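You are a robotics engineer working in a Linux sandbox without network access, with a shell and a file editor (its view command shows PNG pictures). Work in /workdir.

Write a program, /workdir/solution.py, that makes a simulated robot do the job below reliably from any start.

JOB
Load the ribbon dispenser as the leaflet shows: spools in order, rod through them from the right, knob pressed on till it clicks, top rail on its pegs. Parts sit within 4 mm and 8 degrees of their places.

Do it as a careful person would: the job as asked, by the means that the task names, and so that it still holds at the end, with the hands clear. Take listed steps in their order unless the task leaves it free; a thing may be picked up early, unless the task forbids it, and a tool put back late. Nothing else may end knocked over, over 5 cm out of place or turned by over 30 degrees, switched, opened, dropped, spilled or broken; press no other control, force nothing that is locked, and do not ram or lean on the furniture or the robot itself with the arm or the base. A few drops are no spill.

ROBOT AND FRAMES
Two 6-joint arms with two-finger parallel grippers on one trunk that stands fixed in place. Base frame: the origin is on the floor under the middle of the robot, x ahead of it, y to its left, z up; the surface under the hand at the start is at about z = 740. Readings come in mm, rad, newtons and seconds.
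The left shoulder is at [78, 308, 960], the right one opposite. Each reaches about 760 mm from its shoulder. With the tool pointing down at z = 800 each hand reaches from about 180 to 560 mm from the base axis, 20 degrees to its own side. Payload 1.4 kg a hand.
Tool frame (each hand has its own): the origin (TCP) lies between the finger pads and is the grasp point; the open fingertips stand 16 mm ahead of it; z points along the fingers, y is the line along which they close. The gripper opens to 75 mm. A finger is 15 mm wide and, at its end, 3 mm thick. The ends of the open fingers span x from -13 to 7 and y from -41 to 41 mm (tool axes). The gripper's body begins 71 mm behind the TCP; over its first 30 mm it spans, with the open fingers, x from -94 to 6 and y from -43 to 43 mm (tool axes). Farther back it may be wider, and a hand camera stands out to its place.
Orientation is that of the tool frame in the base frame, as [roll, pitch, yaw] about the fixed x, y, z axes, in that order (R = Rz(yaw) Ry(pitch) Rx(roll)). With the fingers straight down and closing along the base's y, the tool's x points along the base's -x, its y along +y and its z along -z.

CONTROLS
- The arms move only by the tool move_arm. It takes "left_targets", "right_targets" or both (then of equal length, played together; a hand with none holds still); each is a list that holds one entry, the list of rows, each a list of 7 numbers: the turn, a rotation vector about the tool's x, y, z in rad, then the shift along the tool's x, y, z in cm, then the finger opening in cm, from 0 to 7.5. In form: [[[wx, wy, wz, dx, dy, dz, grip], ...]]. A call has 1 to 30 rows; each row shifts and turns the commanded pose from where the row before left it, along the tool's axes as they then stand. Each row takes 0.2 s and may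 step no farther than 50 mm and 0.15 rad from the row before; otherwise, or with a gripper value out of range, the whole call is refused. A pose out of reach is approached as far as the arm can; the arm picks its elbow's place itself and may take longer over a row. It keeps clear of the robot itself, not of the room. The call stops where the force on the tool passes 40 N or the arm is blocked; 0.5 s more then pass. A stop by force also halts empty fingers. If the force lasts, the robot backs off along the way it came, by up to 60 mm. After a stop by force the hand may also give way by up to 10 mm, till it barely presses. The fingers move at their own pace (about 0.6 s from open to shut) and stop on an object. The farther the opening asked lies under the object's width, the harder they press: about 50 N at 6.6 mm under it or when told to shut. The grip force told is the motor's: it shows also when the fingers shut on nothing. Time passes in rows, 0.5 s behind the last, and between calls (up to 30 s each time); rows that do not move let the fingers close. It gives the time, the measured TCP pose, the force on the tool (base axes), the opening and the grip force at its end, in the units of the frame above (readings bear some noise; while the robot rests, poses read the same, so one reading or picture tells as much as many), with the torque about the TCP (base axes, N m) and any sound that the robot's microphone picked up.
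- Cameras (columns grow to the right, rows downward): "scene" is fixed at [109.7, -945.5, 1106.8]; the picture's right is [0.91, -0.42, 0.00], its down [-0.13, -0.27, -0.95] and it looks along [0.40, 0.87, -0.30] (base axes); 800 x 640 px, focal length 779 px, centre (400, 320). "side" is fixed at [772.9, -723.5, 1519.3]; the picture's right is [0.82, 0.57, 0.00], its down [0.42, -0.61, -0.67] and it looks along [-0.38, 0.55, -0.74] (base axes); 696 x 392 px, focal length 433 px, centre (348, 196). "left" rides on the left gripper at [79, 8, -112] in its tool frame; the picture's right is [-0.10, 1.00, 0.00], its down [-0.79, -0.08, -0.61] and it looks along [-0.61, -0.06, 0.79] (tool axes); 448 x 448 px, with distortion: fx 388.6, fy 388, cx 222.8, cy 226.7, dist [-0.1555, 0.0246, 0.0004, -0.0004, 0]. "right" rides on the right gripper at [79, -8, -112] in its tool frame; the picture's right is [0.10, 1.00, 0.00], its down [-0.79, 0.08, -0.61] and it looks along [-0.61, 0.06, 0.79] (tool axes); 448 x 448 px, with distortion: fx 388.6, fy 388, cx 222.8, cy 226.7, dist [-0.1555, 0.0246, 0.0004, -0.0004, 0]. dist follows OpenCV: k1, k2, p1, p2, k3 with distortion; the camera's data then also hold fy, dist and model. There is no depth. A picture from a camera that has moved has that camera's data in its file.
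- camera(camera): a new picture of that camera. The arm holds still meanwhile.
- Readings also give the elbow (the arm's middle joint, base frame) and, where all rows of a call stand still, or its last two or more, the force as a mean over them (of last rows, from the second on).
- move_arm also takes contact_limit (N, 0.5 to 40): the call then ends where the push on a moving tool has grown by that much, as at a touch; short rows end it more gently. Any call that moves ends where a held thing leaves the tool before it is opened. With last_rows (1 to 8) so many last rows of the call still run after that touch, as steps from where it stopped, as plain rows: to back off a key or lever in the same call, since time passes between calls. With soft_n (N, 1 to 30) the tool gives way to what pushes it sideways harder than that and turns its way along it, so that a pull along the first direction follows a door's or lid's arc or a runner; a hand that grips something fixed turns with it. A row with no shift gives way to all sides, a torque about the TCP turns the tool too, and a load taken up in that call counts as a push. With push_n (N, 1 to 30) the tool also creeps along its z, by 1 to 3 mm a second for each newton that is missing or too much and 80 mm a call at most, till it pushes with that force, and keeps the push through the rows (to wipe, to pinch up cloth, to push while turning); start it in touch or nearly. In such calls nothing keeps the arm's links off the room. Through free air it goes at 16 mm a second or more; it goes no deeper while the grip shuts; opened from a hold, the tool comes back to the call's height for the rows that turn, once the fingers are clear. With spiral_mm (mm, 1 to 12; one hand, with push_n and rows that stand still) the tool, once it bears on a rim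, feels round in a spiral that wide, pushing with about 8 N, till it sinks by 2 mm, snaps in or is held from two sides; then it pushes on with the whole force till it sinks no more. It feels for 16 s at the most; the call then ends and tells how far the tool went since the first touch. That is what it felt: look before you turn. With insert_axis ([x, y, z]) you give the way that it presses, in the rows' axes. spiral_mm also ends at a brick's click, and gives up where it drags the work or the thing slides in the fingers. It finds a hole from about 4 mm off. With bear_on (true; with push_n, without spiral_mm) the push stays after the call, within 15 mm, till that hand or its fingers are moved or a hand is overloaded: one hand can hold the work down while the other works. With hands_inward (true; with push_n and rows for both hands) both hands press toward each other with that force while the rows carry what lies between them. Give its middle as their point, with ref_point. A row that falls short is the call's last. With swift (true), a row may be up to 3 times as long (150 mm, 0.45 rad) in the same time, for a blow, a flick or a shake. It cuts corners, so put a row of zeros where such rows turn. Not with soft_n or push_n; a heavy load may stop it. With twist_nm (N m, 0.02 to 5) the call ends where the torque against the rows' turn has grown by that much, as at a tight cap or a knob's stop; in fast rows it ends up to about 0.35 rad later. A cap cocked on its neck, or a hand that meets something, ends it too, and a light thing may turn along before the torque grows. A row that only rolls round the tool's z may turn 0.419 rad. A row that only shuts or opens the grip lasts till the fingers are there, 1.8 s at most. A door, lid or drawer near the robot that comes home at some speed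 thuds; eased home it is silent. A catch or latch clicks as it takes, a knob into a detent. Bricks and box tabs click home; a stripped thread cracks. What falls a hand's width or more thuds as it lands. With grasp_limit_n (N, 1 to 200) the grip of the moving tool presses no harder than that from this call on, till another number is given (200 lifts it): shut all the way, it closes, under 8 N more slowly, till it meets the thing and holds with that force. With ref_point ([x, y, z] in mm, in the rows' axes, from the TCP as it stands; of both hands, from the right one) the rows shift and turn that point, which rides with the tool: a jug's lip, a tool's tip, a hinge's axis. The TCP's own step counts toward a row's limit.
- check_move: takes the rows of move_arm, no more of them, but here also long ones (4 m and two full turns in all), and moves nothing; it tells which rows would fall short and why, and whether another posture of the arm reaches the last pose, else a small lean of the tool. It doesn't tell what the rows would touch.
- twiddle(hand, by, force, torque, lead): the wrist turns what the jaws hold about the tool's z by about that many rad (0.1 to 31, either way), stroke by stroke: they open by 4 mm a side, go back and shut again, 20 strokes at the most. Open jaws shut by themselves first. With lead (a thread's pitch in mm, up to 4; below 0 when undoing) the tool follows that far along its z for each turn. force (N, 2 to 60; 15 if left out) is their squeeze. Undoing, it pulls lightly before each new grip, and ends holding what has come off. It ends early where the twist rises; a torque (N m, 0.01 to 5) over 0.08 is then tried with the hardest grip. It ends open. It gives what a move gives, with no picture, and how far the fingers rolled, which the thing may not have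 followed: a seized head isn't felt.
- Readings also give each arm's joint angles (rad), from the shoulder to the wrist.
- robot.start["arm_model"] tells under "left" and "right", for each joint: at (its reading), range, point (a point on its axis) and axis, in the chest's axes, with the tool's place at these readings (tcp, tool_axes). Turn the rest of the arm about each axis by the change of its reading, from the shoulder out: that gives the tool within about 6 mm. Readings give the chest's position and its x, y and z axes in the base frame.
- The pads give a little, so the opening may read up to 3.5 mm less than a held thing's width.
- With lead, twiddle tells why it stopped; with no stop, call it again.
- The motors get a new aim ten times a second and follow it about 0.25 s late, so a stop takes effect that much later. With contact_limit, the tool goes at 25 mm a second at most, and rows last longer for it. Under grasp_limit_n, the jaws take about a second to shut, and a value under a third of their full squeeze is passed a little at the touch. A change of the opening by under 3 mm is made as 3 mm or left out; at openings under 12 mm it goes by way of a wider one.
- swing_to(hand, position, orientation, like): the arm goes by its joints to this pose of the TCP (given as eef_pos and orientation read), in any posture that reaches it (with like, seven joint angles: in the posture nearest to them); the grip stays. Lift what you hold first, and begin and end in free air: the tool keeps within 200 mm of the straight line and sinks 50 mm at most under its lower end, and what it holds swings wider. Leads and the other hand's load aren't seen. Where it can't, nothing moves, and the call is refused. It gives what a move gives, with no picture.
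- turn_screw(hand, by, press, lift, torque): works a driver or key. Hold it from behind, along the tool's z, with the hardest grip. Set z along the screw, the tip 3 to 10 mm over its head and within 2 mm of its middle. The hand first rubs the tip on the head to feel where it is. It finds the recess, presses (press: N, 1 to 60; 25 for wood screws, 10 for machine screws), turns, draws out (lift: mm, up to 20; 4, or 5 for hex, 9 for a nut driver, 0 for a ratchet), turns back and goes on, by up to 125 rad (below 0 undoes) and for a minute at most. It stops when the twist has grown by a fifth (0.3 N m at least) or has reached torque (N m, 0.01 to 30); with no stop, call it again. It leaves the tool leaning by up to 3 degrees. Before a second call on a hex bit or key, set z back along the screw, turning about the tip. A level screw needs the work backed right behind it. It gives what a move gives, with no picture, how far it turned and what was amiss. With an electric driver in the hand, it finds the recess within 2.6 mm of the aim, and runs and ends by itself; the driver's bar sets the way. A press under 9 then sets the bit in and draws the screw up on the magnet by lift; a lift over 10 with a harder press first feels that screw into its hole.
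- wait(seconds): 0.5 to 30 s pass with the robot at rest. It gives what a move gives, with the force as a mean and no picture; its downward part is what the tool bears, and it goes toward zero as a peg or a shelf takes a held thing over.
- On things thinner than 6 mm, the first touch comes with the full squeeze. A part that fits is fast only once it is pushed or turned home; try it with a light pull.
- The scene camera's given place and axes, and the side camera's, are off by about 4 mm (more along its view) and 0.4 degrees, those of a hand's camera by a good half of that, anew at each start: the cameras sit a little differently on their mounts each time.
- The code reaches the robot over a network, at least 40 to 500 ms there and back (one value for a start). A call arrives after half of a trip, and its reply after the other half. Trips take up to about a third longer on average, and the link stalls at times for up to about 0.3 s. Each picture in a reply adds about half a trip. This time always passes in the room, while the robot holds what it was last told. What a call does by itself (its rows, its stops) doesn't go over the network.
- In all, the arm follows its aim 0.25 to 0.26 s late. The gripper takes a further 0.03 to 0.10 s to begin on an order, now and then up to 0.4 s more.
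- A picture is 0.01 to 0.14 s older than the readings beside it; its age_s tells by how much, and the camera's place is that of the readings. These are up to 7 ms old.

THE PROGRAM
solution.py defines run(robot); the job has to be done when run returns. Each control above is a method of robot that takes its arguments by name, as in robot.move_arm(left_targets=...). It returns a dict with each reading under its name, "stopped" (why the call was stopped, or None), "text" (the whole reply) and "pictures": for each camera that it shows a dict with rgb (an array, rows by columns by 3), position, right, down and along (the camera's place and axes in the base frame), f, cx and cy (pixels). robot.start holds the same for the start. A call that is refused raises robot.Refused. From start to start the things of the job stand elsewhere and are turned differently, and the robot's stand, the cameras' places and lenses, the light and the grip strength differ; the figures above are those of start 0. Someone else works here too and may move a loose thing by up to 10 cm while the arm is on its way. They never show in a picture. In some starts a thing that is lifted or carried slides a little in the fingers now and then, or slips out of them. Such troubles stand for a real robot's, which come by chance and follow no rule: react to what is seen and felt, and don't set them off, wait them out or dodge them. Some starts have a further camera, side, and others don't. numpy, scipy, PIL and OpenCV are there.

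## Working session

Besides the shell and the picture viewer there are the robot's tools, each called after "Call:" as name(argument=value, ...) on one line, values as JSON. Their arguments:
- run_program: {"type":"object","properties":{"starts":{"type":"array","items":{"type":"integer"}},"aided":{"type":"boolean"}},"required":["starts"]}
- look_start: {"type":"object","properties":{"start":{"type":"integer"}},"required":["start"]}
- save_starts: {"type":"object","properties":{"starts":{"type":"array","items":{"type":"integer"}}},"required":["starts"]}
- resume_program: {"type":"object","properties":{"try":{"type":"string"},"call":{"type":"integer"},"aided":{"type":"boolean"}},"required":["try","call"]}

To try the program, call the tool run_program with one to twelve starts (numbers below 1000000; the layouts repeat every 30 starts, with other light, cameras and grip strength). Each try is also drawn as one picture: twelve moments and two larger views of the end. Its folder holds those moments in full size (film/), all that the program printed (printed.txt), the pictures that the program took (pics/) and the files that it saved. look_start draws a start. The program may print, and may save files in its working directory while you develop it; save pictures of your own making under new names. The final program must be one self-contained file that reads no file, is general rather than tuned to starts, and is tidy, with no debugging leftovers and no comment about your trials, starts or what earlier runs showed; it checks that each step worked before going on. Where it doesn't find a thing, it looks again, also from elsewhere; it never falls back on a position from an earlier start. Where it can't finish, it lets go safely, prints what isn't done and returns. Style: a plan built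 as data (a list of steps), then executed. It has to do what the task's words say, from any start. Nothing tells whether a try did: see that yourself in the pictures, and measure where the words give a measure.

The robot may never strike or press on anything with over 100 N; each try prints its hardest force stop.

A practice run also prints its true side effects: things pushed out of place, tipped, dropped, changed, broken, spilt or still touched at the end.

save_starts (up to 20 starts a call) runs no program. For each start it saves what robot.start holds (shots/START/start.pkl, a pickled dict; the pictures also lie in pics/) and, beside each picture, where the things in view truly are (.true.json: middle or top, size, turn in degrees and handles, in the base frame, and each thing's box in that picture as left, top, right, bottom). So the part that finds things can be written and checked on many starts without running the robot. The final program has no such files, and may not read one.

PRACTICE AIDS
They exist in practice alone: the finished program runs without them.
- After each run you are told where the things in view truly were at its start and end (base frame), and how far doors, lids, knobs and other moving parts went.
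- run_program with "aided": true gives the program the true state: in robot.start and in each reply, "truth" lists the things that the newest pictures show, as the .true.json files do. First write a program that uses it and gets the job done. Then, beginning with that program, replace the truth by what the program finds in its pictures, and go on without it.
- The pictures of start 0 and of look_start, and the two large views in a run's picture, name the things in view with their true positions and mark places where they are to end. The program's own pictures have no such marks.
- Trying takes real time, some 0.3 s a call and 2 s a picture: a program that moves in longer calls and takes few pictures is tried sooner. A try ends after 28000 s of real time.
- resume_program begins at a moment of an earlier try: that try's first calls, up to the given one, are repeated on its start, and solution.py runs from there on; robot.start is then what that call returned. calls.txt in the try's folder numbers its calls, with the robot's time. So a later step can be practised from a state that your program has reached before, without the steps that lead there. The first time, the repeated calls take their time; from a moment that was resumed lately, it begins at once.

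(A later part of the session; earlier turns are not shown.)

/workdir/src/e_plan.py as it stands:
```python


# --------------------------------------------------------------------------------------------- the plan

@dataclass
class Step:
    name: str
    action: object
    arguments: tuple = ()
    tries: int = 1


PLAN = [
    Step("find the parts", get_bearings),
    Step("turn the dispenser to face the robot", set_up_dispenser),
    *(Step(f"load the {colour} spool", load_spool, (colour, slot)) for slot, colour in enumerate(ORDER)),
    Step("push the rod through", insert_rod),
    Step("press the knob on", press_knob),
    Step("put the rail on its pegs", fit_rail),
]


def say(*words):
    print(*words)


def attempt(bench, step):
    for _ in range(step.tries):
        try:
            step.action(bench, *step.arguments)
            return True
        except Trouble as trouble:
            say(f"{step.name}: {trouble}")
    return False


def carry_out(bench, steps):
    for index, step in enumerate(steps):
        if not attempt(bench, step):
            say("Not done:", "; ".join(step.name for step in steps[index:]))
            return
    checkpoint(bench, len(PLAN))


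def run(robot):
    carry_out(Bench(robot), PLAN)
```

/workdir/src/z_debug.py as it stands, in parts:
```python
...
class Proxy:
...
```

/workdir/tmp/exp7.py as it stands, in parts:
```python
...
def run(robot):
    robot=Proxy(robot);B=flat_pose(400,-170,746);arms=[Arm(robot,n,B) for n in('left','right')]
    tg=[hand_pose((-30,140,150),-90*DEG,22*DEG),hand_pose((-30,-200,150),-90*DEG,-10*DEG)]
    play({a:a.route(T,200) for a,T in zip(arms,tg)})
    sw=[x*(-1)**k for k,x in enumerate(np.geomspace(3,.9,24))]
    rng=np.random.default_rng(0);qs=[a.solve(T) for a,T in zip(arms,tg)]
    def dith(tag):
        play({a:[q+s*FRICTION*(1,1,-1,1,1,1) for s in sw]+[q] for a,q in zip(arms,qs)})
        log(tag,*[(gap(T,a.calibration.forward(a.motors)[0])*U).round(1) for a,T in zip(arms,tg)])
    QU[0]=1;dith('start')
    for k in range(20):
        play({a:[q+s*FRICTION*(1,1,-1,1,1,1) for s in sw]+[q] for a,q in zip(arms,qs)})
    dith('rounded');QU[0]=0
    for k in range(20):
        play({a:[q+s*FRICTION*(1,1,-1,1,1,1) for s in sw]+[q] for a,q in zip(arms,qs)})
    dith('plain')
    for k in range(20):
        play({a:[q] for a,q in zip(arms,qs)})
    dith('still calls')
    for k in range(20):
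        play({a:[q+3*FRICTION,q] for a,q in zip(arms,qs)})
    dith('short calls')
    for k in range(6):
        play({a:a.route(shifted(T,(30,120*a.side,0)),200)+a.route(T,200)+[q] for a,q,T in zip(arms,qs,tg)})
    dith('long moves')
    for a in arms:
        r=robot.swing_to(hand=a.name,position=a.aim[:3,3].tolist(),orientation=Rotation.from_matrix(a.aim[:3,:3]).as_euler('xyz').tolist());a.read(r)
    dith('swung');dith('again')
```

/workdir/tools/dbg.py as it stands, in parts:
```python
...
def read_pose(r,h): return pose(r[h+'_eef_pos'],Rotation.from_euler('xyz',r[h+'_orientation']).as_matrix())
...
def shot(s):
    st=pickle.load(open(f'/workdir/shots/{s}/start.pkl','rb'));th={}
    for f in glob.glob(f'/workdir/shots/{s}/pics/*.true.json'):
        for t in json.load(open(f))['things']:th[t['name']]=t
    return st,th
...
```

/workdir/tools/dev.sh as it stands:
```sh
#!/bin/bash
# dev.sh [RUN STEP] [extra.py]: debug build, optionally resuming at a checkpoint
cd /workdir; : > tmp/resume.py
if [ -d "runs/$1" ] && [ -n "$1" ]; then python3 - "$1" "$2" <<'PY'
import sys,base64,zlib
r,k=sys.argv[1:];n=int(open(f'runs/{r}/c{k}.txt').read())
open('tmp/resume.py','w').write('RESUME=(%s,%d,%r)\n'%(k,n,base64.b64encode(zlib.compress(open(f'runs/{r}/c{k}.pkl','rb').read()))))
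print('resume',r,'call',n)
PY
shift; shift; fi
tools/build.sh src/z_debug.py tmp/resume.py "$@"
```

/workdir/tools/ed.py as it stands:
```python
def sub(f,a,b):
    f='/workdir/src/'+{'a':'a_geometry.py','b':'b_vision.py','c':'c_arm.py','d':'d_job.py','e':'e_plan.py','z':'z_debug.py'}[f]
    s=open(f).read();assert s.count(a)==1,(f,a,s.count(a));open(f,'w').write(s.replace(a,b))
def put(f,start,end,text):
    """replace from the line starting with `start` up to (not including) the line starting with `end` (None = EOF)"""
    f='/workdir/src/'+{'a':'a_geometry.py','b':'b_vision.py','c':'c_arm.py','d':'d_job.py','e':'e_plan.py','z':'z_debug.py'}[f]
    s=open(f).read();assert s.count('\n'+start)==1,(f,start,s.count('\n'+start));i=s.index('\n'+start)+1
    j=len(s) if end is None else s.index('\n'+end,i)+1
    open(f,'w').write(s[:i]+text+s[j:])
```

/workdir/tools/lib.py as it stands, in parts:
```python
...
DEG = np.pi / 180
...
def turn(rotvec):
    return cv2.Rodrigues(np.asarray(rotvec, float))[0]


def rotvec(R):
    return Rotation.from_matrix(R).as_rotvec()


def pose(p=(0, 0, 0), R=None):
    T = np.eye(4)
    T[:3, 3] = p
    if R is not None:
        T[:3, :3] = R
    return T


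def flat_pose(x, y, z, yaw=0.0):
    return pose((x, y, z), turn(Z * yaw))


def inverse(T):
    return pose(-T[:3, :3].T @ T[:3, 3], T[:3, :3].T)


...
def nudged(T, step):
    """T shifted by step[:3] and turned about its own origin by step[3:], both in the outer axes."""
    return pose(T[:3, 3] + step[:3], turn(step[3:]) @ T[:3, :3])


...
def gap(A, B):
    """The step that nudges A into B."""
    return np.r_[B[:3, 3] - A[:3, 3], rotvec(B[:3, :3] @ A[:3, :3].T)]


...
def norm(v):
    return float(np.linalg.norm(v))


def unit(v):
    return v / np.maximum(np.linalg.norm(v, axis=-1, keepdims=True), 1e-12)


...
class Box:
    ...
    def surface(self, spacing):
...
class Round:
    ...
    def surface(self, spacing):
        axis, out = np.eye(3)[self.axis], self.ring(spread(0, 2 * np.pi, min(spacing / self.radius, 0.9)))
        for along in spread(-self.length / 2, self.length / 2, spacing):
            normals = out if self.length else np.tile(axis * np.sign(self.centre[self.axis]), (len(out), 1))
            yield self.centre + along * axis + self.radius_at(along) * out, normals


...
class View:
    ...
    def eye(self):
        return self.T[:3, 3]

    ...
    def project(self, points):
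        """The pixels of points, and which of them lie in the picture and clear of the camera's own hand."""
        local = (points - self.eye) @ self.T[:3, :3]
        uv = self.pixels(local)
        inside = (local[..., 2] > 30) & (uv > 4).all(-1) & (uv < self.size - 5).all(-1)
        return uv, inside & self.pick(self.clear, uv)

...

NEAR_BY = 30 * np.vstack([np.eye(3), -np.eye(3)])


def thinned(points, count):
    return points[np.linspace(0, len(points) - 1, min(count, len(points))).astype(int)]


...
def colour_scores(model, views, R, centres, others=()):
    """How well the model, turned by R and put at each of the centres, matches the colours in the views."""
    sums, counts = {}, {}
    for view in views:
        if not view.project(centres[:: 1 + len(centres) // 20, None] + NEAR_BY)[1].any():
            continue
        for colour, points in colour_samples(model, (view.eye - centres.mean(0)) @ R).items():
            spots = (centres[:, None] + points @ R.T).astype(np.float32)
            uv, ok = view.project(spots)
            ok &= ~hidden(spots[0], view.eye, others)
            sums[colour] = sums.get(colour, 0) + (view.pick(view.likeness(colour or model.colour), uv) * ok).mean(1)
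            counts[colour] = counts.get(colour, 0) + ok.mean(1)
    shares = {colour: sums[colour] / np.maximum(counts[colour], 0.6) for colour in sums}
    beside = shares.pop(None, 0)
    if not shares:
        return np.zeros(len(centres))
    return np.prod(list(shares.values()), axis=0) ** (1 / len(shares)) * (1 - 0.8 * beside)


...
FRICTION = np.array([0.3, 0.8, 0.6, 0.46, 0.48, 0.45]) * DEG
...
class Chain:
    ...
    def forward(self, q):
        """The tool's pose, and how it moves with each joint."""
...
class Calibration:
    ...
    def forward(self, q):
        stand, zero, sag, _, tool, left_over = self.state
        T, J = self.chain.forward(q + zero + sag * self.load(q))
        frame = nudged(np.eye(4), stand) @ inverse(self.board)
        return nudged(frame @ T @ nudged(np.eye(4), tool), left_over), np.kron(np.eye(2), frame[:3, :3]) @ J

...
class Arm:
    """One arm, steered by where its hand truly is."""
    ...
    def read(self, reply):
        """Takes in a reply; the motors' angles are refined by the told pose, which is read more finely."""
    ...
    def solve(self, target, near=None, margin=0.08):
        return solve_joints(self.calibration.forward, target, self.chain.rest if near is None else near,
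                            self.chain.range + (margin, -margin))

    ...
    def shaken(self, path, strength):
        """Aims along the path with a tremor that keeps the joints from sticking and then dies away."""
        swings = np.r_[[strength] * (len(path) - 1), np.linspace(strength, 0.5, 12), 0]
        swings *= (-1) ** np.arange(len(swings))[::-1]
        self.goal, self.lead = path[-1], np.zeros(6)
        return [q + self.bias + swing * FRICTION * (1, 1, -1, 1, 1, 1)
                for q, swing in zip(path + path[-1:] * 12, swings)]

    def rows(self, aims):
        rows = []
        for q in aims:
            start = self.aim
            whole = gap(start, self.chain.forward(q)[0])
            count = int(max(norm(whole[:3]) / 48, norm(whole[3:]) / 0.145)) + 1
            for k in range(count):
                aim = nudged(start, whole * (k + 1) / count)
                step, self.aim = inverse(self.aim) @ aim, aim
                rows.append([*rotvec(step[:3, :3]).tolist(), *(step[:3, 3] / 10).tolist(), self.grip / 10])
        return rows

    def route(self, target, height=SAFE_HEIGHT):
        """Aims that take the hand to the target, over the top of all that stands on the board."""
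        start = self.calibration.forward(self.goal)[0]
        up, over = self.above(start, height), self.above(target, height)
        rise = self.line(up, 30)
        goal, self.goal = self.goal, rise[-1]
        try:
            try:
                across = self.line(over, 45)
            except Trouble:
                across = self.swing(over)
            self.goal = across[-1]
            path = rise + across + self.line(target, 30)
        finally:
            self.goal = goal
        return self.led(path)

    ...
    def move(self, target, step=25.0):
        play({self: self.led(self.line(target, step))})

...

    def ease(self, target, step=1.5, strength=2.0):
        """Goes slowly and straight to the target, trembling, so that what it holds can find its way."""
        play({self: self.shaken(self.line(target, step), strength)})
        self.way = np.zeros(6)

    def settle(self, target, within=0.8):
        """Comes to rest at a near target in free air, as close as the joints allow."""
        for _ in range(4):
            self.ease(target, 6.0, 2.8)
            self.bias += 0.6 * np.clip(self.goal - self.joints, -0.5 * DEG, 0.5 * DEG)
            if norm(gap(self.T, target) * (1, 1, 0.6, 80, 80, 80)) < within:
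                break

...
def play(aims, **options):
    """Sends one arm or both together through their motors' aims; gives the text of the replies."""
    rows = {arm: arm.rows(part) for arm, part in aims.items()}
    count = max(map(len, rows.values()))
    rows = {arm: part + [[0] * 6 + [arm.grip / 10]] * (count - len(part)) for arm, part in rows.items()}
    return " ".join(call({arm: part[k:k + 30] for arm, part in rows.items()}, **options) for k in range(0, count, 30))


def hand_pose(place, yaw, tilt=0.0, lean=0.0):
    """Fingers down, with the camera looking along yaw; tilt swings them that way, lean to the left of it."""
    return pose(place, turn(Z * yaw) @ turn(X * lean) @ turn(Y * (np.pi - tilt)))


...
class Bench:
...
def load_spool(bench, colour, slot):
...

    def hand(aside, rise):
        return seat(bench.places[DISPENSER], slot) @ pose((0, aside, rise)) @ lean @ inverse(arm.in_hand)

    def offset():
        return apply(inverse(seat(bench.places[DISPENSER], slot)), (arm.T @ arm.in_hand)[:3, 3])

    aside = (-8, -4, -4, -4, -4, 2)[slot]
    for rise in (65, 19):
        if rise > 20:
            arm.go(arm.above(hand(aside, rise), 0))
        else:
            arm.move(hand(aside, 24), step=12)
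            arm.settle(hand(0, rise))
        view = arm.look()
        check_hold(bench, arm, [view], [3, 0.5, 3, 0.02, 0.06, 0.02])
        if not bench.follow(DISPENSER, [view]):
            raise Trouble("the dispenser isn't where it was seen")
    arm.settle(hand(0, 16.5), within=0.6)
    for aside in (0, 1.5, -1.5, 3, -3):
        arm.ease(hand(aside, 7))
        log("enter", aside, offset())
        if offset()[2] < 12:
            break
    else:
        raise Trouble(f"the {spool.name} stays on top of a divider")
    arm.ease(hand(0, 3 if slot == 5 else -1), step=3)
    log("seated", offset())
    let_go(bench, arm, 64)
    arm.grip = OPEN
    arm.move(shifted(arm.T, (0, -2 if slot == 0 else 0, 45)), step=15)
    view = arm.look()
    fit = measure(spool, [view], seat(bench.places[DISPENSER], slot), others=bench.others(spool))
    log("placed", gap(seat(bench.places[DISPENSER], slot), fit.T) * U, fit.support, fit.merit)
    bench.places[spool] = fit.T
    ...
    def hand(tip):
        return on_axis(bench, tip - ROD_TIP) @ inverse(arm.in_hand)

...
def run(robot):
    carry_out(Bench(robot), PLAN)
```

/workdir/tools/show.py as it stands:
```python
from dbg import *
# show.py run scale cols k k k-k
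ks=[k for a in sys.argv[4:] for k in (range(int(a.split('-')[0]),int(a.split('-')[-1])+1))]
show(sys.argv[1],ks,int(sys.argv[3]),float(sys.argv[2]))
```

Call:
run_program(starts=[0])

```text
start 0: the program ran to its end; ended at 370 s after 97 calls; force stops 0; side effects: none; picture: runs/015_start0/film.png
truly, at the start (base frame, mm): ribbon dispenser middle [433.0, -196.0, 789.0], turned 86.0 degrees; red satin spool middle [499.0, 106.0, 774.0], turned -115.0 degrees; black satin spool middle [409.0, 50.0, 774.0], turned -114.0 degrees; pink satin spool middle [498.0, -6.0, 774.0], turned -113.0 degrees; green satin spool middle [499.0, 162.0, 774.0], turned -116.0 degrees; white satin spool middle [409.0, 106.0, 774.0], turned -115.0 degrees; blue satin spool middle [499.0, 50.0, 774.0], turned -114.0 degrees; spool rod middle [513.0, -413.0, 766.0], turned -180.0 degrees; red top rail middle [303.0, -413.0, 757.0], turned -90.0 degrees; red end knob middle [309.0, 27.0, 763.0], turned -90.0 degrees; grey project board middle [403.0, -173.0, 753.0], turned -90.0 degrees; yellow satin spool middle [409.0, 162.0, 774.0], turned -116.0 degrees; ribbon dispenser leaflet middle [732.0, -259.0, 873.0], turned -78.0 degrees
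truly, at the end (base frame, mm): ribbon dispenser middle [433.0, -196.0, 789.0], turned 86.0 degrees; red satin spool middle [499.0, 106.0, 774.0], turned -115.0 degrees; black satin spool middle [409.0, 50.0, 774.0], turned -114.0 degrees; pink satin spool middle [498.0, -6.0, 774.0], turned -113.0 degrees; green satin spool middle [499.0, 162.0, 774.0], turned -116.0 degrees; white satin spool middle [409.0, 106.0, 774.0], turned -115.0 degrees; blue satin spool middle [499.0, 50.0, 774.0], turned -114.0 degrees; spool rod middle [513.0, -413.0, 766.0], turned -180.0 degrees; red top rail middle [303.0, -413.0, 757.0], turned -90.0 degrees; red end knob middle [309.0, 27.0, 763.0], turned -90.0 degrees; yellow satin spool middle [409.0, 162.0, 774.0], turned -116.0 degrees; grey project board middle [403.0, -173.0, 753.0], turned -90.0 degrees; ribbon dispenser leaflet middle [732.0, -259.0, 873.0], turned -78.0 degrees
```

```bash
cd /workdir; cat runs/015_start0/log.txt
```

```text
2/11 start [-1.4  0.8 -1.7  0.3  0.2 -0.1] [-0.3  0.5 -0.7  0.   0.1 -0. ]
23/134 rounded [-0.6  0.6 -1.9  0.9  0.  -0.1] [-0.3  0.3 -0.6  0.  -0.5 -0.2]
44/258 plain [-4.1  0.8  2.   1.5  0.4  0.1] [-1.8 -0.5 -4.9  0.  -0.4  0.1]
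65/285 still calls [-4.7  1.2  3.2  1.7  0.4  0.2] [-2.3 -1.  -4.8  0.  -0.5  0.1]
86/316 short calls [-4.3  1.4  3.5  1.7  0.6  0.3] [-2.8  0.1 -4.3  0.  -0.4  0.1]
93/356 long moves [-5.5  1.   4.8  1.5  0.4  0.2] [-2.2  0.7 -4.2 -0.2 -0.3  0.1]
96/364 swung [-0.1 -0.  -1.3  0.1  0.1 -0.1] [-0.6  0.1 -1.   0.1  0.2  0.1]
97/370 again [-0.   0.9 -2.1  0.2  0.2  0.3] [-1.1  0.  -1.1 -0.1  0.3 -0. ]
```

```bash
cd /workdir/tools; cat > t_round.py <<'EOF'
from dbg import *
import lib
st,_=shot(0)
class Rb:
    start=st;Refused=Exception
ROWS={'left':[],'right':[]};MARK=[]
def call(rows,**o):
    for a,p in rows.items():ROWS[a.name].append(p)
    return ''
lib.call=call
src=open('/workdir/tmp/exp7.py').read().replace('Proxy(robot)','robot').replace("    for a in arms:\n        r=robot.swing","    return arms\n    for a in arms:\n        r=robot.swing")
def log(t,*a):MARK.append(len(ROWS['left']))
exec(src);arms=run(Rb())
def eul(R):return Rotation.from_matrix(R).as_euler('xyz')
def H2(T,r,nd=3,pd=1):
    T=T@pose(np.array(r[3:6])*10,turn(r[:3]));return pose(T[:3,3].round(pd),Rotation.from_euler('xyz',eul(T[:3,:3]).round(nd)).as_matrix())
def H0(T,r):return T@pose(np.array(r[3:6])*10,turn(r[:3]))
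def H3(T,r):return T@pose(np.round(r[3:6],2)*10,turn(np.round(r[:3],3)))
def Hv(T,r,nd=3):
    T=H0(T,r);return pose(T[:3,3].round(1),turn(rotvec(T[:3,:3]).round(nd)))
def Hq(T,r,nd=3):
    T=H0(T,r);return pose(T[:3,3].round(1),Rotation.from_quat(Rotation.from_matrix(T[:3,:3]).as_quat().round(nd)).as_matrix())
for name,H in dict(H2=H2,H24=lambda T,r:H2(T,r,4),H3=H3,Hv=Hv,Hq=Hq,Hq4=lambda T,r:Hq(T,r,4)).items():
  for h in ROWS:
    T=T0=read_pose(st,h);out=[]
    for k,c in enumerate(ROWS[h]):
        for r in c:T=H(T,r);T0=H0(T0,r)
        if k+1 in MARK[:3]+MARK[-1:]:out.append((gap(T0,T)*U).round(1))
    print(name,h,*out)
EOF
python3 t_round.py
```

```text
H2 left [-0.4 -0.  -0.3  0.1 -0.1 -0. ] [ 2.7  1.2 -1.5  0.1 -0.6 -0.7] [ 4.3  0.8  2.1 -0.5 -0.6  0.6] [ 4.4  1.4  2.7  0.2 -0.6  1.6]
H2 right [ 0.1 -0.2 -0.3  0.   0.   0. ] [ 0.6  2.6 -3.1 -0.1  1.3  0.2] [ 1.3  4.3 -5.9  1.2  0.2 -1.9] [ 3.2  4.9 -7.2  0.9  0.1 -3.1]
H24 left [ 0.5  0.4 -0.2 -0.  -0.  -0. ] [ 6.4  0.2 -4.   0.  -0.   0. ] [ 8.2 -1.3  0.   0.2 -0.1  0.1] [ 8.4 -1.3  1.3  0.2 -0.1  0.1]
H24 right [ 0.  -0.2 -0.1 -0.   0.   0. ] [-0.6  2.1 -4.7 -0.  -0.   0.1] [ 0.7  6.  -7.5  0.2 -0.1  0.1] [ 1.2  5.6 -8.7  0.3 -0.1 -0. ]
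H3 left [ 0.1 -0.1 -0.6  0.1  0.   0. ] [ 0.1 -0.1 -0.6  0.1  0.   0. ] [-3.5  0.6  3.9  0.1 -0.9 -2.2] [-4.7  1.5  5.   1.1 -0.9 -2.4]
H3 right [ 0.2  0.  -0.   0.1 -0.1 -0. ] [ 0.2  0.  -0.   0.1 -0.1 -0. ] [-1.5 -1.  -4.3 -3.5  0.4 -2.3] [-1.5  0.2 -4.8 -4.3  0.1 -2.9]
Hv left [-0.   0.4 -0.2  0.1  0.1  0. ] [-0.2  0.6 -3.1 -1.  -1.  -0.5] [ 0.4  0.4  1.1 -1.9 -1.9 -1. ] [ 0.8 -0.1  1.8 -2.1 -2.2 -0.9]
Hv right [ 0.  -0.2 -0.4  0.1  0.1  0. ] [-0.8  0.8 -3.3 -0.2  1.2  0.2] [-1.2 -2.9 -5.8  0.   0.1 -0.7] [-1.  -3.5 -5.6 -0.3  0.4 -1.3]
Hq left [ 1.4  0.9 -0.5  0.1  0.2  0.2] [-1.1  0.1 -1.   2.6 -1.1  1.3] [ 1.   2.1  1.1  2.5 -1.2  1.4] [ 1.2  1.7  1.6  2.5 -2.4  0.9]
Hq right [ 0.  -0.3 -0.3  0.1  0.1  0.1] [-1.6 -1.1 -3.2 -0.4 -0.5 -0. ] [-2.6 -0.1 -1.7 -4.8 -3.   0.8] [-3.5 -1.  -2.9 -6.2 -2.1  0.3]
Hq4 left [-0.1  0.4 -0.3  0.   0.   0. ] [-2.4  3.  -4.1 -0.1  0.1 -0. ] [-1.8  2.2 -3.2  0.   0.5 -0.2] [-2.4  1.4 -2.5 -0.2  0.5 -0.1]
Hq4 right [ 0.  -0.1 -0.1 -0.   0.   0. ] [-0.5  2.5 -4.5 -0.1  0.  -0.2] [ 3.  -1.6 -6.6 -0.1 -0.  -0.3] [ 2.8 -0.9 -6.3  0.   0.1 -0.4]
```

```bash
cd /workdir/tools; python3 - <<'EOF'
s=open('t_round.py').read();s=s[:s.index('for name,H')]
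exec(s)
def mk(f):return lambda T,r:T@pose(np.round(r[3:6],2)*10,f(np.array(r[:3])))
def m6(w,nd):
    R=turn(w).round(nd);a=unit(R[:,0]);b=unit(R[:,1]-a*(a@R[:,1]));return np.c_[a,b,np.cross(a,b)]
Hs={'rad4':lambda w:turn(w.round(4)),'deg1':lambda w:turn(np.radians(np.degrees(w).round(1))),'deg2':lambda w:turn(np.radians(np.degrees(w).round(2))),
'eul3':lambda w:Rotation.from_euler('xyz',eul(turn(w)).round(3)).as_matrix(),'eul4':lambda w:Rotation.from_euler('xyz',eul(turn(w)).round(4)).as_matrix(),
'quat4':lambda w:Rotation.from_quat(Rotation.from_rotvec(w).as_quat().round(4)).as_matrix(),'m3':lambda w:m6(w,3),'m4':lambda w:m6(w,4),
'asEuler':lambda w:Rotation.from_euler('xyz',w).as_matrix()}
print('obs left .6 -.2 0 | 1.2 .2 .2 | 1.2 .2 .3 ; right 0 -.6 -.2 | 0 -.5 .1 | -.2 -.4 .1')
for name,f in Hs.items():
  H=mk(f);o=[]
  for h in ROWS:
    T=T0=read_pose(st,h);out=[]
    for k,c in enumerate(ROWS[h]):
        for r in c:T=H(T,r);T0=H0(T0,r)
        if k+1 in MARK[:3]+MARK[-1:]:out.append((gap(T0,T)*U)[3:])
    o+=[(x-out[0]).round(1) for x in out[1:]]+[';']
  print(name,*o)
EOF
```

```text
obs left .6 -.2 0 | 1.2 .2 .2 | 1.2 .2 .3 ; right 0 -.6 -.2 | 0 -.5 .1 | -.2 -.4 .1
rad4 [ 0. -0. -0.] [-0.1  0.1  0.1] [-0.2  0.1  0.1] ; [-0. -0. -0.] [-0.1 -0.1  0.5] [-0.1 -0.1  0.5] ;
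deg1 [-4.2  0.6 -0.6] [-8.4  1.5  1.4] [-9.   3.1  1.8] ; [ 3.5 -0.7  4. ] [3.5 1.4 4.4] [3.  1.4 5.7] ;
deg2 [ 0.6 -0.1 -0.1] [1.3 0.2 0.2] [1.3 0.2 0.2] ; [-0.1 -0.6 -0.1] [-0.1 -0.6  0.1] [-0.2 -0.6  0.1] ;
eul3 [-4.2  3.6  2.3] [-6.   2.3  2.6] [-5.   1.9  2.4] ; [ 2.7  3.1 -3.1] [ 3.4  6.3 -6.1] [ 3.4  6.6 -7.8] ;
eul4 [-0.1 -0.   0.1] [-0.1 -0.2  0.1] [-0.1 -0.1  0. ] ; [ 0.2  0.2 -0. ] [-0.   0.5 -0.1] [ 0.1  0.5 -0.1] ;
quat4 [-0. -0. -0.] [ 0.5 -0.1 -0.8] [ 0.6 -0.1 -0.9] ; [ 0. -0.  0.] [ 0.   0.1 -0.7] [-0.   0.  -0.9] ;
m3 [-3.6  5.1  1.1] [-6.5  3.8  1.5] [-6.9  3.4  1.3] ; [ 2.7  3.1 -3.1] [ 3.3  5.1 -6.4] [ 3.4  5.5 -8. ] ;
m4 [ 0.1 -0.   0.1] [ 0.3 -0.1  0.1] [ 0.2 -0.   0. ] ; [ 0.2  0.1 -0. ] [-0.   0.1 -0.2] [ 0.1  0.2 -0.2] ;
asEuler [-4.1 19.2  2.4] [-8.2 38.2  4.8] [-9.6 46.3  9.1] ; [12.7  3.9 -7.9] [ 25.4   8.  -15.9] [ 29.9   7.  -15.7] ;
```

```bash
cd /workdir/tools; python3 - <<'EOF'
from ed import *
put('c','    def rows(self, aims):','    def route(','''    def rows(self, aims):
        """Rows for move_arm, rounded as the robot rounds them so that its aim stays known."""
        rows = []
        for q in aims:
            start = self.aim
            whole = gap(start, self.chain.forward(q)[0])
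            count = int(max(norm(whole[:3]) / 48, norm(whole[3:]) / 0.145)) + 1
            for k in range(count):
                step = inverse(self.aim) @ nudged(start, whole * (k + 1) / count)
                spin, shift = (rotvec(step[:3, :3]) / DEG).round(2) * DEG, step[:3, 3].round(1)
                self.aim = self.aim @ pose(shift, turn(spin))
                rows.append([*spin.tolist(), *(shift / 10).tolist(), self.grip / 10])
        return rows

''')
EOF
cd ..
cat > tmp/exp8.py <<'EOF'
def run(robot):
    robot=Proxy(robot);B=flat_pose(400,-170,746);arms=[Arm(robot,n,B) for n in('left','right')]
    S=FRICTION*(1,1,-1,1,1,1);out=[]
    for tg in([hand_pose((-30,140,150),-90*DEG,22*DEG),hand_pose((-30,-200,150),-90*DEG,-10*DEG)],[hand_pose((95,330,130),-90*DEG,22*DEG),hand_pose((-30,0,150),90*DEG)]):
        play({a:a.route(T,200) for a,T in zip(arms,tg)});qs=[a.solve(T) for a,T in zip(arms,tg)]
        for s in(3,2.5,2,1.6,1.3):
            r=[]
            for ph in(1,-1):
                play({a:[q+x*ph*(-1)**k*S for k,x in enumerate([3]*5+[s]*12)]+[q] for a,q in zip(arms,qs)});r.append([(a.motors-q)/DEG for a,q in zip(arms,qs)])
            r=np.array(r);log('s',s,'amp',*((r[0]-r[1])/2),'mid',*((r[0]+r[1])/2))
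        rng=np.random.default_rng(0)
        for sw in(np.geomspace(3,.9,24),np.geomspace(2.6,1.1,16)):
            r=[]
            for rep in range(8):
                offs=[rng.choice([-1,1],6)*1.0*DEG for a in arms]
                play({a:[q+1.5*o,q+1.5*o,q+o,q+.5*o]+[q+x*(-1)**k*S for k,x in enumerate(sw)]+[q] for a,q,o in zip(arms,qs,offs)})
                r.append([np.r_[(a.motors-q)/DEG,gap(T,a.calibration.forward(a.motors)[0])[:3]] for a,q,T in zip(arms,qs,tg)])
            r=np.array(r)
            for k in(0,1):log(len(sw),k,'mean',r.mean(0)[k],'sd',r.std(0)[k])
EOF
tools/dev.sh tmp/exp8.py
```

```text
(no output)
```

Call:
run_program(starts=[0,4])

```text
start 0: the program ran to its end; ended at 294 s after 55 calls; force stops 0; side effects: none; picture: runs/016_start0/film.png
truly, at the start (base frame, mm): ribbon dispenser middle [433.0, -196.0, 789.0], turned 86.0 degrees; red satin spool middle [499.0, 106.0, 774.0], turned -115.0 degrees; black satin spool middle [409.0, 50.0, 774.0], turned -114.0 degrees; pink satin spool middle [498.0, -6.0, 774.0], turned -113.0 degrees; green satin spool middle [499.0, 162.0, 774.0], turned -116.0 degrees; white satin spool middle [409.0, 106.0, 774.0], turned -115.0 degrees; blue satin spool middle [499.0, 50.0, 774.0], turned -114.0 degrees; spool rod middle [513.0, -413.0, 766.0], turned -180.0 degrees; red top rail middle [303.0, -413.0, 757.0], turned -90.0 degrees; red end knob middle [309.0, 27.0, 763.0], turned -90.0 degrees; grey project board middle [403.0, -173.0, 753.0], turned -90.0 degrees; yellow satin spool middle [409.0, 162.0, 774.0], turned -116.0 degrees; ribbon dispenser leaflet middle [732.0, -259.0, 873.0], turned -78.0 degrees
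truly, at the end (base frame, mm): ribbon dispenser middle [433.0, -196.0, 789.0], turned 86.0 degrees; red satin spool middle [499.0, 106.0, 774.0], turned -115.0 degrees; black satin spool middle [409.0, 50.0, 774.0], turned -114.0 degrees; pink satin spool middle [498.0, -6.0, 774.0], turned -113.0 degrees; green satin spool middle [499.0, 162.0, 774.0], turned -116.0 degrees; white satin spool middle [409.0, 106.0, 774.0], turned -115.0 degrees; blue satin spool middle [499.0, 50.0, 774.0], turned -114.0 degrees; spool rod middle [513.0, -413.0, 766.0], turned -180.0 degrees; red top rail middle [303.0, -413.0, 757.0], turned -90.0 degrees; red end knob middle [309.0, 27.0, 763.0], turned -90.0 degrees; yellow satin spool middle [409.0, 162.0, 774.0], turned -116.0 degrees; grey project board middle [403.0, -173.0, 753.0], turned -90.0 degrees; ribbon dispenser leaflet middle [732.0, -259.0, 873.0], turned -78.0 degrees

start 4: the program ran to its end; ended at 285 s after 55 calls; force stops 0; side effects: none; picture: runs/016_start4/film.png
truly, at the start (base frame, mm): ribbon dispenser middle [441.0, -36.0, 789.0], turned 126.0 degrees; red satin spool middle [476.0, 231.0, 774.0], turned -50.0 degrees; black satin spool middle [387.0, 173.0, 774.0], turned -50.0 degrees; pink satin spool middle [478.0, 119.0, 774.0], turned -49.0 degrees; green satin spool middle [475.0, 287.0, 774.0], turned -51.0 degrees; white satin spool middle [386.0, 229.0, 774.0], turned -50.0 degrees; blue satin spool middle [477.0, 175.0, 774.0], turned -50.0 degrees; spool rod middle [500.0, -288.0, 766.0], turned -179.0 degrees; red top rail middle [290.0, -292.0, 757.0], turned -89.0 degrees; red end knob middle [287.0, 148.0, 763.0], turned -90.0 degrees; grey project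 board middle [386.0, -50.0, 753.0], turned -89.0 degrees; yellow satin spool middle [385.0, 285.0, 774.0], turned -51.0 degrees
truly, at the end (base frame, mm): ribbon dispenser middle [441.0, -36.0, 789.0], turned 126.0 degrees; red satin spool middle [476.0, 231.0, 774.0], turned -50.0 degrees; black satin spool middle [387.0, 173.0, 774.0], turned -50.0 degrees; pink satin spool middle [478.0, 119.0, 774.0], turned -49.0 degrees; green satin spool middle [475.0, 287.0, 774.0], turned -51.0 degrees; white satin spool middle [386.0, 229.0, 774.0], turned -50.0 degrees; blue satin spool middle [477.0, 175.0, 774.0], turned -50.0 degrees; spool rod middle [500.0, -288.0, 766.0], turned -179.0 degrees; red top rail middle [290.0, -292.0, 757.0], turned -89.0 degrees; red end knob middle [287.0, 148.0, 763.0], turned -90.0 degrees; grey project board middle [386.0, -50.0, 753.0], turned -89.0 degrees; yellow satin spool middle [385.0, 285.0, 774.0], turned -51.0 degrees; ribbon dispenser leaflet middle [714.0, 56.0, 873.0], turned -92.0 degrees
```

```bash
cd /workdir; cat runs/016_start*/log.txt | cut -d' ' -f2-
```

```text
s 3 amp [-0.07  0.49 -0.56  0.37  0.06  0.17] [ 0.07  0.47 -0.41  0.45  0.35  0.25] mid [ 0.05  0.01  0.32 -0.02  0.05  0.06] [ 0.1  -0.08  0.26 -0.15  0.1   0.08]
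s 2.50 amp [ 0.09  0.19 -0.34  0.32  0.37  0.34] [ 0.06  0.38 -0.47  0.42  0.21  0.29] mid [ 0.05  0.01  0.16 -0.17 -0.04  0.01] [-0.03  0.08  0.05 -0.01  0.15 -0.04]
s 2 amp [ 0.03  0.08 -0.09  0.13  0.21  0.21] [ 0.02  0.1  -0.11  0.3   0.22  0.06] mid [-0.01  0.05  0.32 -0.11 -0.01 -0.09] [-0.04 -0.06  0.18 -0.12  0.06 -0.  ]
s 1.60 amp [ 0.07  0.02 -0.09  0.16  0.11  0.1 ] [-0.05  0.17 -0.19  0.28  0.12 -0.03] mid [0.04 0.02 0.25 0.   0.09 0.06] [-0.07 -0.03  0.22 -0.13  0.12  0.05]
s 1.30 amp [ 0.04  0.12  0.06 -0.09 -0.01 -0.12] [ 0.01  0.09 -0.02 -0.02  0.09 -0.  ] mid [ 0.06  0.19 -0.01 -0.05  0.11 -0.06] [ 0.02  0.06  0.08  0.06 -0.    0.06]
24 0 mean [ 0.06  0.12  0.24 -0.04  0.03  0.04 -1.1   0.51 -2.1 ] sd [0.08 0.08 0.14 0.09 0.08 0.06 0.47 0.78 0.48]
24 1 mean [ 0.    0.08  0.08  0.07 -0.04 -0.08 -0.74  0.42 -0.58] sd [0.06 0.09 0.12 0.11 0.05 0.11 0.39 0.23 0.14]
16 0 mean [-0.    0.12  0.19  0.   -0.01 -0.12 -0.67  0.76 -1.84] sd [0.05 0.13 0.16 0.18 0.06 0.11 0.49 0.75 0.57]
16 1 mean [ 0.05  0.05  0.15 -0.08 -0.01  0.01 -0.42  0.53 -0.84] sd [0.06 0.09 0.15 0.13 0.07 0.1  0.39 0.55 0.3 ]
s 3 amp [-0.01  0.41 -0.29  0.08  0.42  0.27] [ 0.06  0.38 -0.29  0.08  0.3   0.29] mid [-0.03  0.06 -0.08  0.25  0.06 -0.27] [-0.01  0.05  0.15  0.08 -0.04 -0.11]
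s 2.50 amp [ 0.05  0.43 -0.51  0.24  0.13  0.18] [ 0.06  0.24 -0.22  0.2   0.21  0.2 ] mid [ 0.04 -0.06  0.46 -0.29  0.15  0.11] [ 0.04  0.05  0.12 -0.05 -0.15 -0.03]
s 2 amp [ 0.    0.04 -0.14  0.16  0.19  0.03] [ 0.05  0.14 -0.08  0.04  0.11  0.14] mid [ 0.02  0.21 -0.01  0.1   0.01 -0.06] [-0.04  0.14  0.04  0.11 -0.08  0.05]
s 1.60 amp [ 0.05  0.07 -0.2   0.23  0.18  0.14] [ 0.04  0.1  -0.12  0.12  0.07  0.1 ] mid [ 0.07 -0.03  0.27 -0.27  0.22  0.02] [-0.01  0.15 -0.01  0.   -0.16  0.05]
s 1.30 amp [0.05 0.01 0.13 0.01 0.16 0.16] [-0.07  0.08 -0.04 -0.06  0.08  0.07] mid [-0.    0.12  0.21  0.02  0.17  0.01] [-0.05  0.03  0.1  -0.06 -0.05 -0.12]
24 0 mean [ 0.01  0.09  0.19 -0.08  0.05 -0.07 -0.6   0.29 -1.59] sd [0.07 0.1  0.23 0.23 0.04 0.08 0.84 0.39 0.87]
24 1 mean [-0.03  0.09  0.1   0.01 -0.11 -0.15 -0.54 -0.24 -0.94] sd [0.05 0.05 0.07 0.11 0.04 0.09 0.43 0.53 0.17]
16 0 mean [-0.01  0.12  0.18 -0.01  0.01 -0.12 -0.79  0.41 -1.75] sd [0.06 0.09 0.14 0.12 0.09 0.11 0.49 0.38 0.79]
16 1 mean [-0.03  0.12  0.03  0.04 -0.15 -0.08 -0.47 -0.02 -0.85] sd [0.06 0.03 0.08 0.07 0.05 0.06 0.24 0.4  0.22]
s 3 amp [ 0.03  0.59 -0.6   0.57  0.17  0.17] [ 0.14  0.38 -0.18  0.06  0.33  0.44] mid [ 0.08 -0.06  0.42 -0.24  0.04  0.01] [-0.07 -0.06  0.3  -0.35  0.13 -0.04]
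s 2.50 amp [ 0.08  0.03 -0.01  0.24  0.27  0.2 ] [-0.08  0.42 -0.14  0.05  0.18  0.13] mid [ 0.15  0.04  0.31 -0.16  0.24  0.05] [-0.05  0.25 -0.05  0.14  0.09 -0.12]
s 2 amp [ 0.04 -0.07  0.11  0.02  0.14  0.21] [ 0.02  0.19 -0.05  0.13  0.22  0.  ] mid [ 0.14 -0.    0.3  -0.02  0.08  0.02] [-0.   -0.17  0.32 -0.04  0.11  0.08]
s 1.60 amp [ 0.01  0.23 -0.42  0.32  0.03 -0.  ] [ 0.01  0.09 -0.14  0.18  0.15  0.13] mid [ 0.01  0.07  0.24  0.04  0.05 -0.01] [-0.03  0.03  0.1   0.09  0.03 -0.08]
s 1.30 amp [ 0.02  0.05 -0.15  0.06  0.09  0.03] [ 0.03  0.09 -0.11  0.03  0.09  0.08] mid [ 0.12  0.15  0.22 -0.2   0.03  0.  ] [-0.06  0.04  0.16 -0.02  0.02 -0.07]
24 0 mean [ 0.06  0.05  0.29 -0.07  0.03  0.04 -1.14  0.55 -1.74] sd [0.09 0.05 0.17 0.17 0.03 0.06 0.65 0.39 0.71]
24 1 mean [ 0.05  0.05  0.17 -0.05  0.01 -0.09 -0.72  0.56 -0.92] sd [0.07 0.05 0.07 0.12 0.05 0.14 0.46 0.34 0.37]
16 0 mean [ 0.06  0.11  0.23  0.01  0.05  0.02 -1.11  0.7  -2.01] sd [0.06 0.14 0.16 0.12 0.12 0.1  0.51 0.21 0.98]
16 1 mean [ 0.    0.03  0.22 -0.11 -0.03 -0.08 -0.71  0.43 -0.95] sd [0.05 0.14 0.22 0.16 0.08 0.08 0.61 0.48 0.34]
s 3 amp [ 0.2   0.43 -0.43  0.48  0.43  0.25] [-0.02  0.53 -0.46  0.46  0.25  0.33] mid [ 0.06 -0.09  0.58 -0.32  0.1  -0.05] [0.12 0.16 0.06 0.03 0.01 0.07]
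s 2.50 amp [ 0.1   0.24 -0.19  0.22  0.22  0.19] [-0.05  0.25 -0.21  0.33  0.15  0.18] mid [ 0.05 -0.11  0.49 -0.02  0.08 -0.08] [ 0.09  0.05  0.08  0.04  0.06 -0.07]
s 2 amp [-0.09  0.1   0.05  0.1   0.2   0.02] [-0.05  0.1  -0.04  0.18  0.19  0.24] mid [ 0.08  0.13 -0.03  0.05  0.17  0.02] [-0.01  0.14  0.    0.11 -0.09 -0.11]
s 1.60 amp [-0.    0.11 -0.27  0.36  0.12  0.06] [-0.04  0.01  0.01 -0.06  0.16 -0.09] mid [ 0.03 -0.03  0.54 -0.14  0.08 -0.05] [ 0.03  0.12 -0.03  0.05 -0.03 -0.02]
s 1.30 amp [ 0.03  0.07 -0.02  0.01  0.25  0.01] [ 0.12 -0.01 -0.03  0.11  0.12  0.21] mid [ 0.13 -0.03  0.39 -0.15  0.09  0.02] [-0.1   0.04  0.14 -0.04 -0.06 -0.11]
24 0 mean [ 0.06  0.01  0.39 -0.19  0.   -0.06 -1.16 -0.19 -1.86] sd [0.06 0.08 0.11 0.1  0.05 0.04 0.3  0.48 0.43]
24 1 mean [ 0.03  0.1   0.08 -0.05 -0.07 -0.07 -0.42  0.16 -0.94] sd [0.07 0.09 0.1  0.11 0.06 0.09 0.37 0.42 0.19]
16 0 mean [ 0.03  0.07  0.26 -0.15 -0.06 -0.13 -0.74 -0.18 -1.71] sd [0.03 0.08 0.23 0.2  0.09 0.12 0.4  0.32 0.67]
16 1 mean [-0.    0.06  0.05 -0.   -0.12 -0.12 -0.36  0.12 -0.63] sd [0.06 0.06 0.12 0.07 0.08 0.12 0.36 0.54 0.2 ]
```

```bash
cd /workdir/tools; python3 - <<'EOF'
from ed import *
sub('c','''        swings = np.r_[[strength] * (len(path) - 1), np.linspace(strength, 0.5, 12), 0]
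''','''        swings = np.r_[[strength] * (len(path) - 1), np.geomspace(strength, 1, 16), 0]
''')
sub('c','zip(path + path[-1:] * 12, swings)]','zip(path + path[-1:] * 16, swings)]')
sub('c','def ease(self, target, step=1.5, strength=2.0):','def ease(self, target, step=1.5, strength=2.3):')
sub('c','''        for _ in range(4):
            self.ease(target, 6.0, 2.8)
            self.bias += 0.6 * np.clip''','''        for _ in range(5):
            self.ease(target, 6.0, 2.8)
            self.bias += 0.4 * np.clip''')
sub('c','def settle(self, target, within=0.8):','def settle(self, target, within=1.5):')
sub('d','''    arm.settle(hand(0, 16.5), within=0.6)
    for aside in (0, 1.5, -1.5, 3, -3):
        arm.ease(hand(aside, 7))
''','''    for aside in (1.2, 2.2, 0.0, 3.0):
        arm.settle(hand(aside, 18), within=0.9)
        arm.ease(hand(aside - 1, 8), step=1.0)
''')
sub('d','''            arm.move(hand(aside, 24), step=12)
            arm.settle(hand(0, rise))
''','''            arm.move(hand(aside, 26), step=12)
            arm.settle(hand(0, rise))
''')
sub('d','for rise in (65, 19):\n        if rise > 20:','for rise in (65, 20):\n        if rise > 20:')
sub('d','hand(0, 3 if slot == 5 else -1)','hand(0, 4 if slot == 5 else 1)')
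EOF
cd ..; tools/dev.sh
```

```text
(no output)
```

Call:
run_program(starts=[0])

```text
start 0: the program ran to its end; ended at 588 s after 223 calls; force stops 0; side effects: none; picture: runs/017_start0/film.png
truly, at the start (base frame, mm): ribbon dispenser middle [433.0, -196.0, 789.0], turned 86.0 degrees; red satin spool middle [499.0, 106.0, 774.0], turned -115.0 degrees; black satin spool middle [409.0, 50.0, 774.0], turned -114.0 degrees; pink satin spool middle [498.0, -6.0, 774.0], turned -113.0 degrees; green satin spool middle [499.0, 162.0, 774.0], turned -116.0 degrees; white satin spool middle [409.0, 106.0, 774.0], turned -115.0 degrees; blue satin spool middle [499.0, 50.0, 774.0], turned -114.0 degrees; spool rod middle [513.0, -413.0, 766.0], turned -180.0 degrees; red top rail middle [303.0, -413.0, 757.0], turned -90.0 degrees; red end knob middle [309.0, 27.0, 763.0], turned -90.0 degrees; grey project board middle [403.0, -173.0, 753.0], turned -90.0 degrees; yellow satin spool middle [409.0, 162.0, 774.0], turned -116.0 degrees; ribbon dispenser leaflet middle [732.0, -259.0, 873.0], turned -78.0 degrees
truly, at the end (base frame, mm): ribbon dispenser middle [375.0, -100.0, 789.0], turned -90.0 degrees; red satin spool middle [375.0, -33.0, 786.0], turned 0.0 degrees; black satin spool middle [375.0, -60.0, 786.0], turned 0.0 degrees; pink satin spool middle [375.0, -86.0, 786.0], turned 0.0 degrees; green satin spool middle [375.0, -114.0, 786.0], turned 0.0 degrees; white satin spool middle [375.0, -141.0, 786.0], turned 0.0 degrees; blue satin spool middle [375.0, -168.0, 786.0], turned -2.0 degrees; spool rod middle [513.0, -413.0, 766.0], turned -180.0 degrees; red top rail middle [303.0, -413.0, 757.0], turned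 -90.0 degrees; red end knob middle [309.0, 27.0, 763.0], turned -91.0 degrees; yellow satin spool middle [409.0, 162.0, 774.0], turned -4.0 degrees; grey basket middle [660.0, -750.0, 780.0], turned 180.0 degrees; ribbon dispenser leaflet middle [732.0, -259.0, 873.0], turned -78.0 degrees; grey project board middle [403.0, -173.0, 753.0], turned -90.0 degrees
push the rod through: the rod doesn't show between the fingers
Not done: push the rod through; press the knob on; put the rail on its pegs
```

```bash
cd /workdir; grep -E "enter|seated|placed|STEP" runs/017_start0/log.txt | cut -c1-110; tail -12 runs/017_start0/log.txt | cut -c1-150; cd tools; n=$(ls ../runs/017_start0/v*.pkl | wc -l); python3 show.py 017_start0 1.3 3 $((n-3))-$((n-1))
```

```text
0/0 STEP 0 find the parts real 0
22/41 STEP 1 turn the dispenser to face the robot real 74
60/166 STEP 2 load the red spool real 149
80/220 enter 1.20 [-0.41  0.16  7.96]
81/225 seated [-0.17 -0.1   2.02]
85/230 placed [ 0.08  0.45 -0.32  0.   -0.    0.28] 0.94 0.52
85/230 STEP 3 load the black spool real 195
106/285 enter 1.20 [2.1  0.08 9.9 ]
107/290 seated [-0.03 -0.64  1.57]
111/295 placed [ 0.12 -0.44 -0.52 -0.   -0.    0.11] 0.87 0.50
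111/295 STEP 4 load the pink spool real 248
131/347 enter 1.20 [ 0.38 -0.06  8.8 ]
132/352 seated [0.04 0.71 2.31]
136/357 placed [ 0.    0.89 -0.54 -0.04 -0.    0.14] 0.79 0.52
136/357 STEP 5 load the green spool real 297
156/411 enter 1.20 [0.9  0.07 8.85]
157/416 seated [ 0.8  -0.68  3.68]
161/421 placed [-0.14 -0.58 -0.43 -0.03  0.    0.03] 0.82 0.60
161/421 STEP 6 load the white spool real 347
184/489 enter 1.20 [ 0.83 -0.09 10.64]
185/494 seated [0.67 1.46 2.12]
189/498 placed [-0.15  0.62 -0.54 -0.02 -0.    0.18] 0.71 0.29
189/498 STEP 7 load the blue spool real 407
209/552 enter 1.20 [-0.2   0.75  8.32]
210/557 seated [1.55 0.9  5.28]
214/562 placed [-0.07 -0.3  -0.25  0.   -0.    0.04] 0.76 0.32
214/562 STEP 8 push the rod through real 458
210/557 seated [1.55 0.9  5.28]
214/562  look 45 left True [ 0.4  0.   0.1 -0.1 -0.1  0. ] creep 0.3 at [-26.  14.  95.] grip 74.90
214/562   fit blue spool [-0.1 -0.3 -0.2  0.  -0.   0. ] sup 0.76 merit 0.32 n 80
214/562 placed [-0.07 -0.3  -0.25  0.   -0.    0.04] 0.76 0.32
214/562 STEP 8 push the rod through real 458
218/574  look 46 right True [-0.6  0.6 -1.5  0.1  0.1 -0.1] creep 0.2 at [ 102. -348.   87.] grip 74.60
218/574   fit rod [ 0.1 -0.3 -0.5  0.  -0.  -0.1] sup 0.75 merit 0.00 n 85
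223/587  look 47 right True [ 0.6 -0.3  0.9 -0.2 -0.1 -0. ] creep 0.8 at [ 109. -343.   29.] grip 74.60
223/587   fit rod [-0.1  0.1  0.4 -0.   0.  -0. ] sup 0.73 merit 0.00 n 84
223/587 SAY push the rod through: the rod doesn't show between the fingers
223/587 SAY Not done: push the rod through; press the knob on; put the rail on its pegs
223/587 END real 473
```

View /workdir/tmp/a.png

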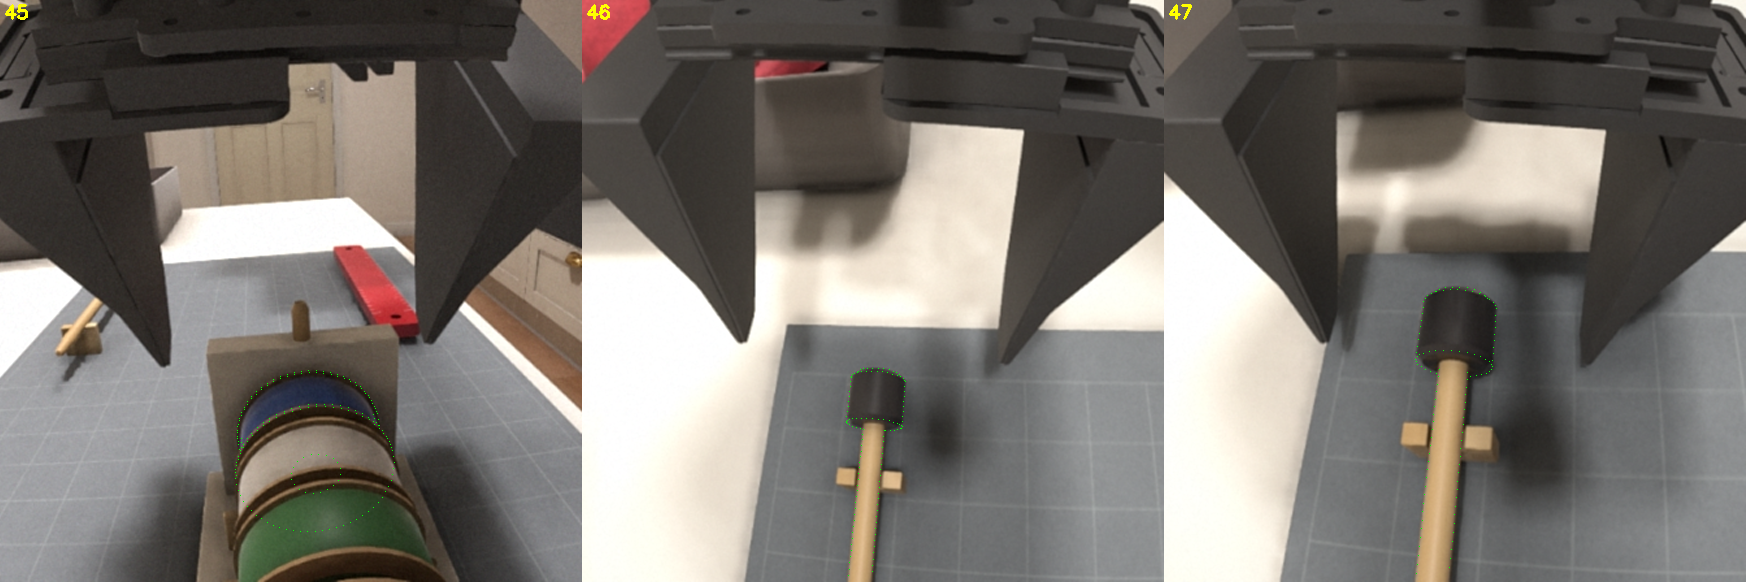

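```bash
cd /workdir/tools; python3 - <<'EOF'
from ed import *
sub('b','''NEAR_BY = 30 * np.vstack([np.eye(3), -np.eye(3)])


''','')
sub('b','''    sums, counts = {}, {}
    for view in views:
        if not view.project(centres[:: 1 + len(centres) // 20, None] + NEAR_BY)[1].any():
''','''    sums, counts = {}, {}
    probes = thinned(centres, 20)[:, None] + thinned(model.surface[0], 30) @ R.T
    for view in views:
        if not view.project(probes)[1].any():
''')
EOF
cd ..; tools/dev.sh 017_start0 8
```

```text
resume 017_start0 call 214
```

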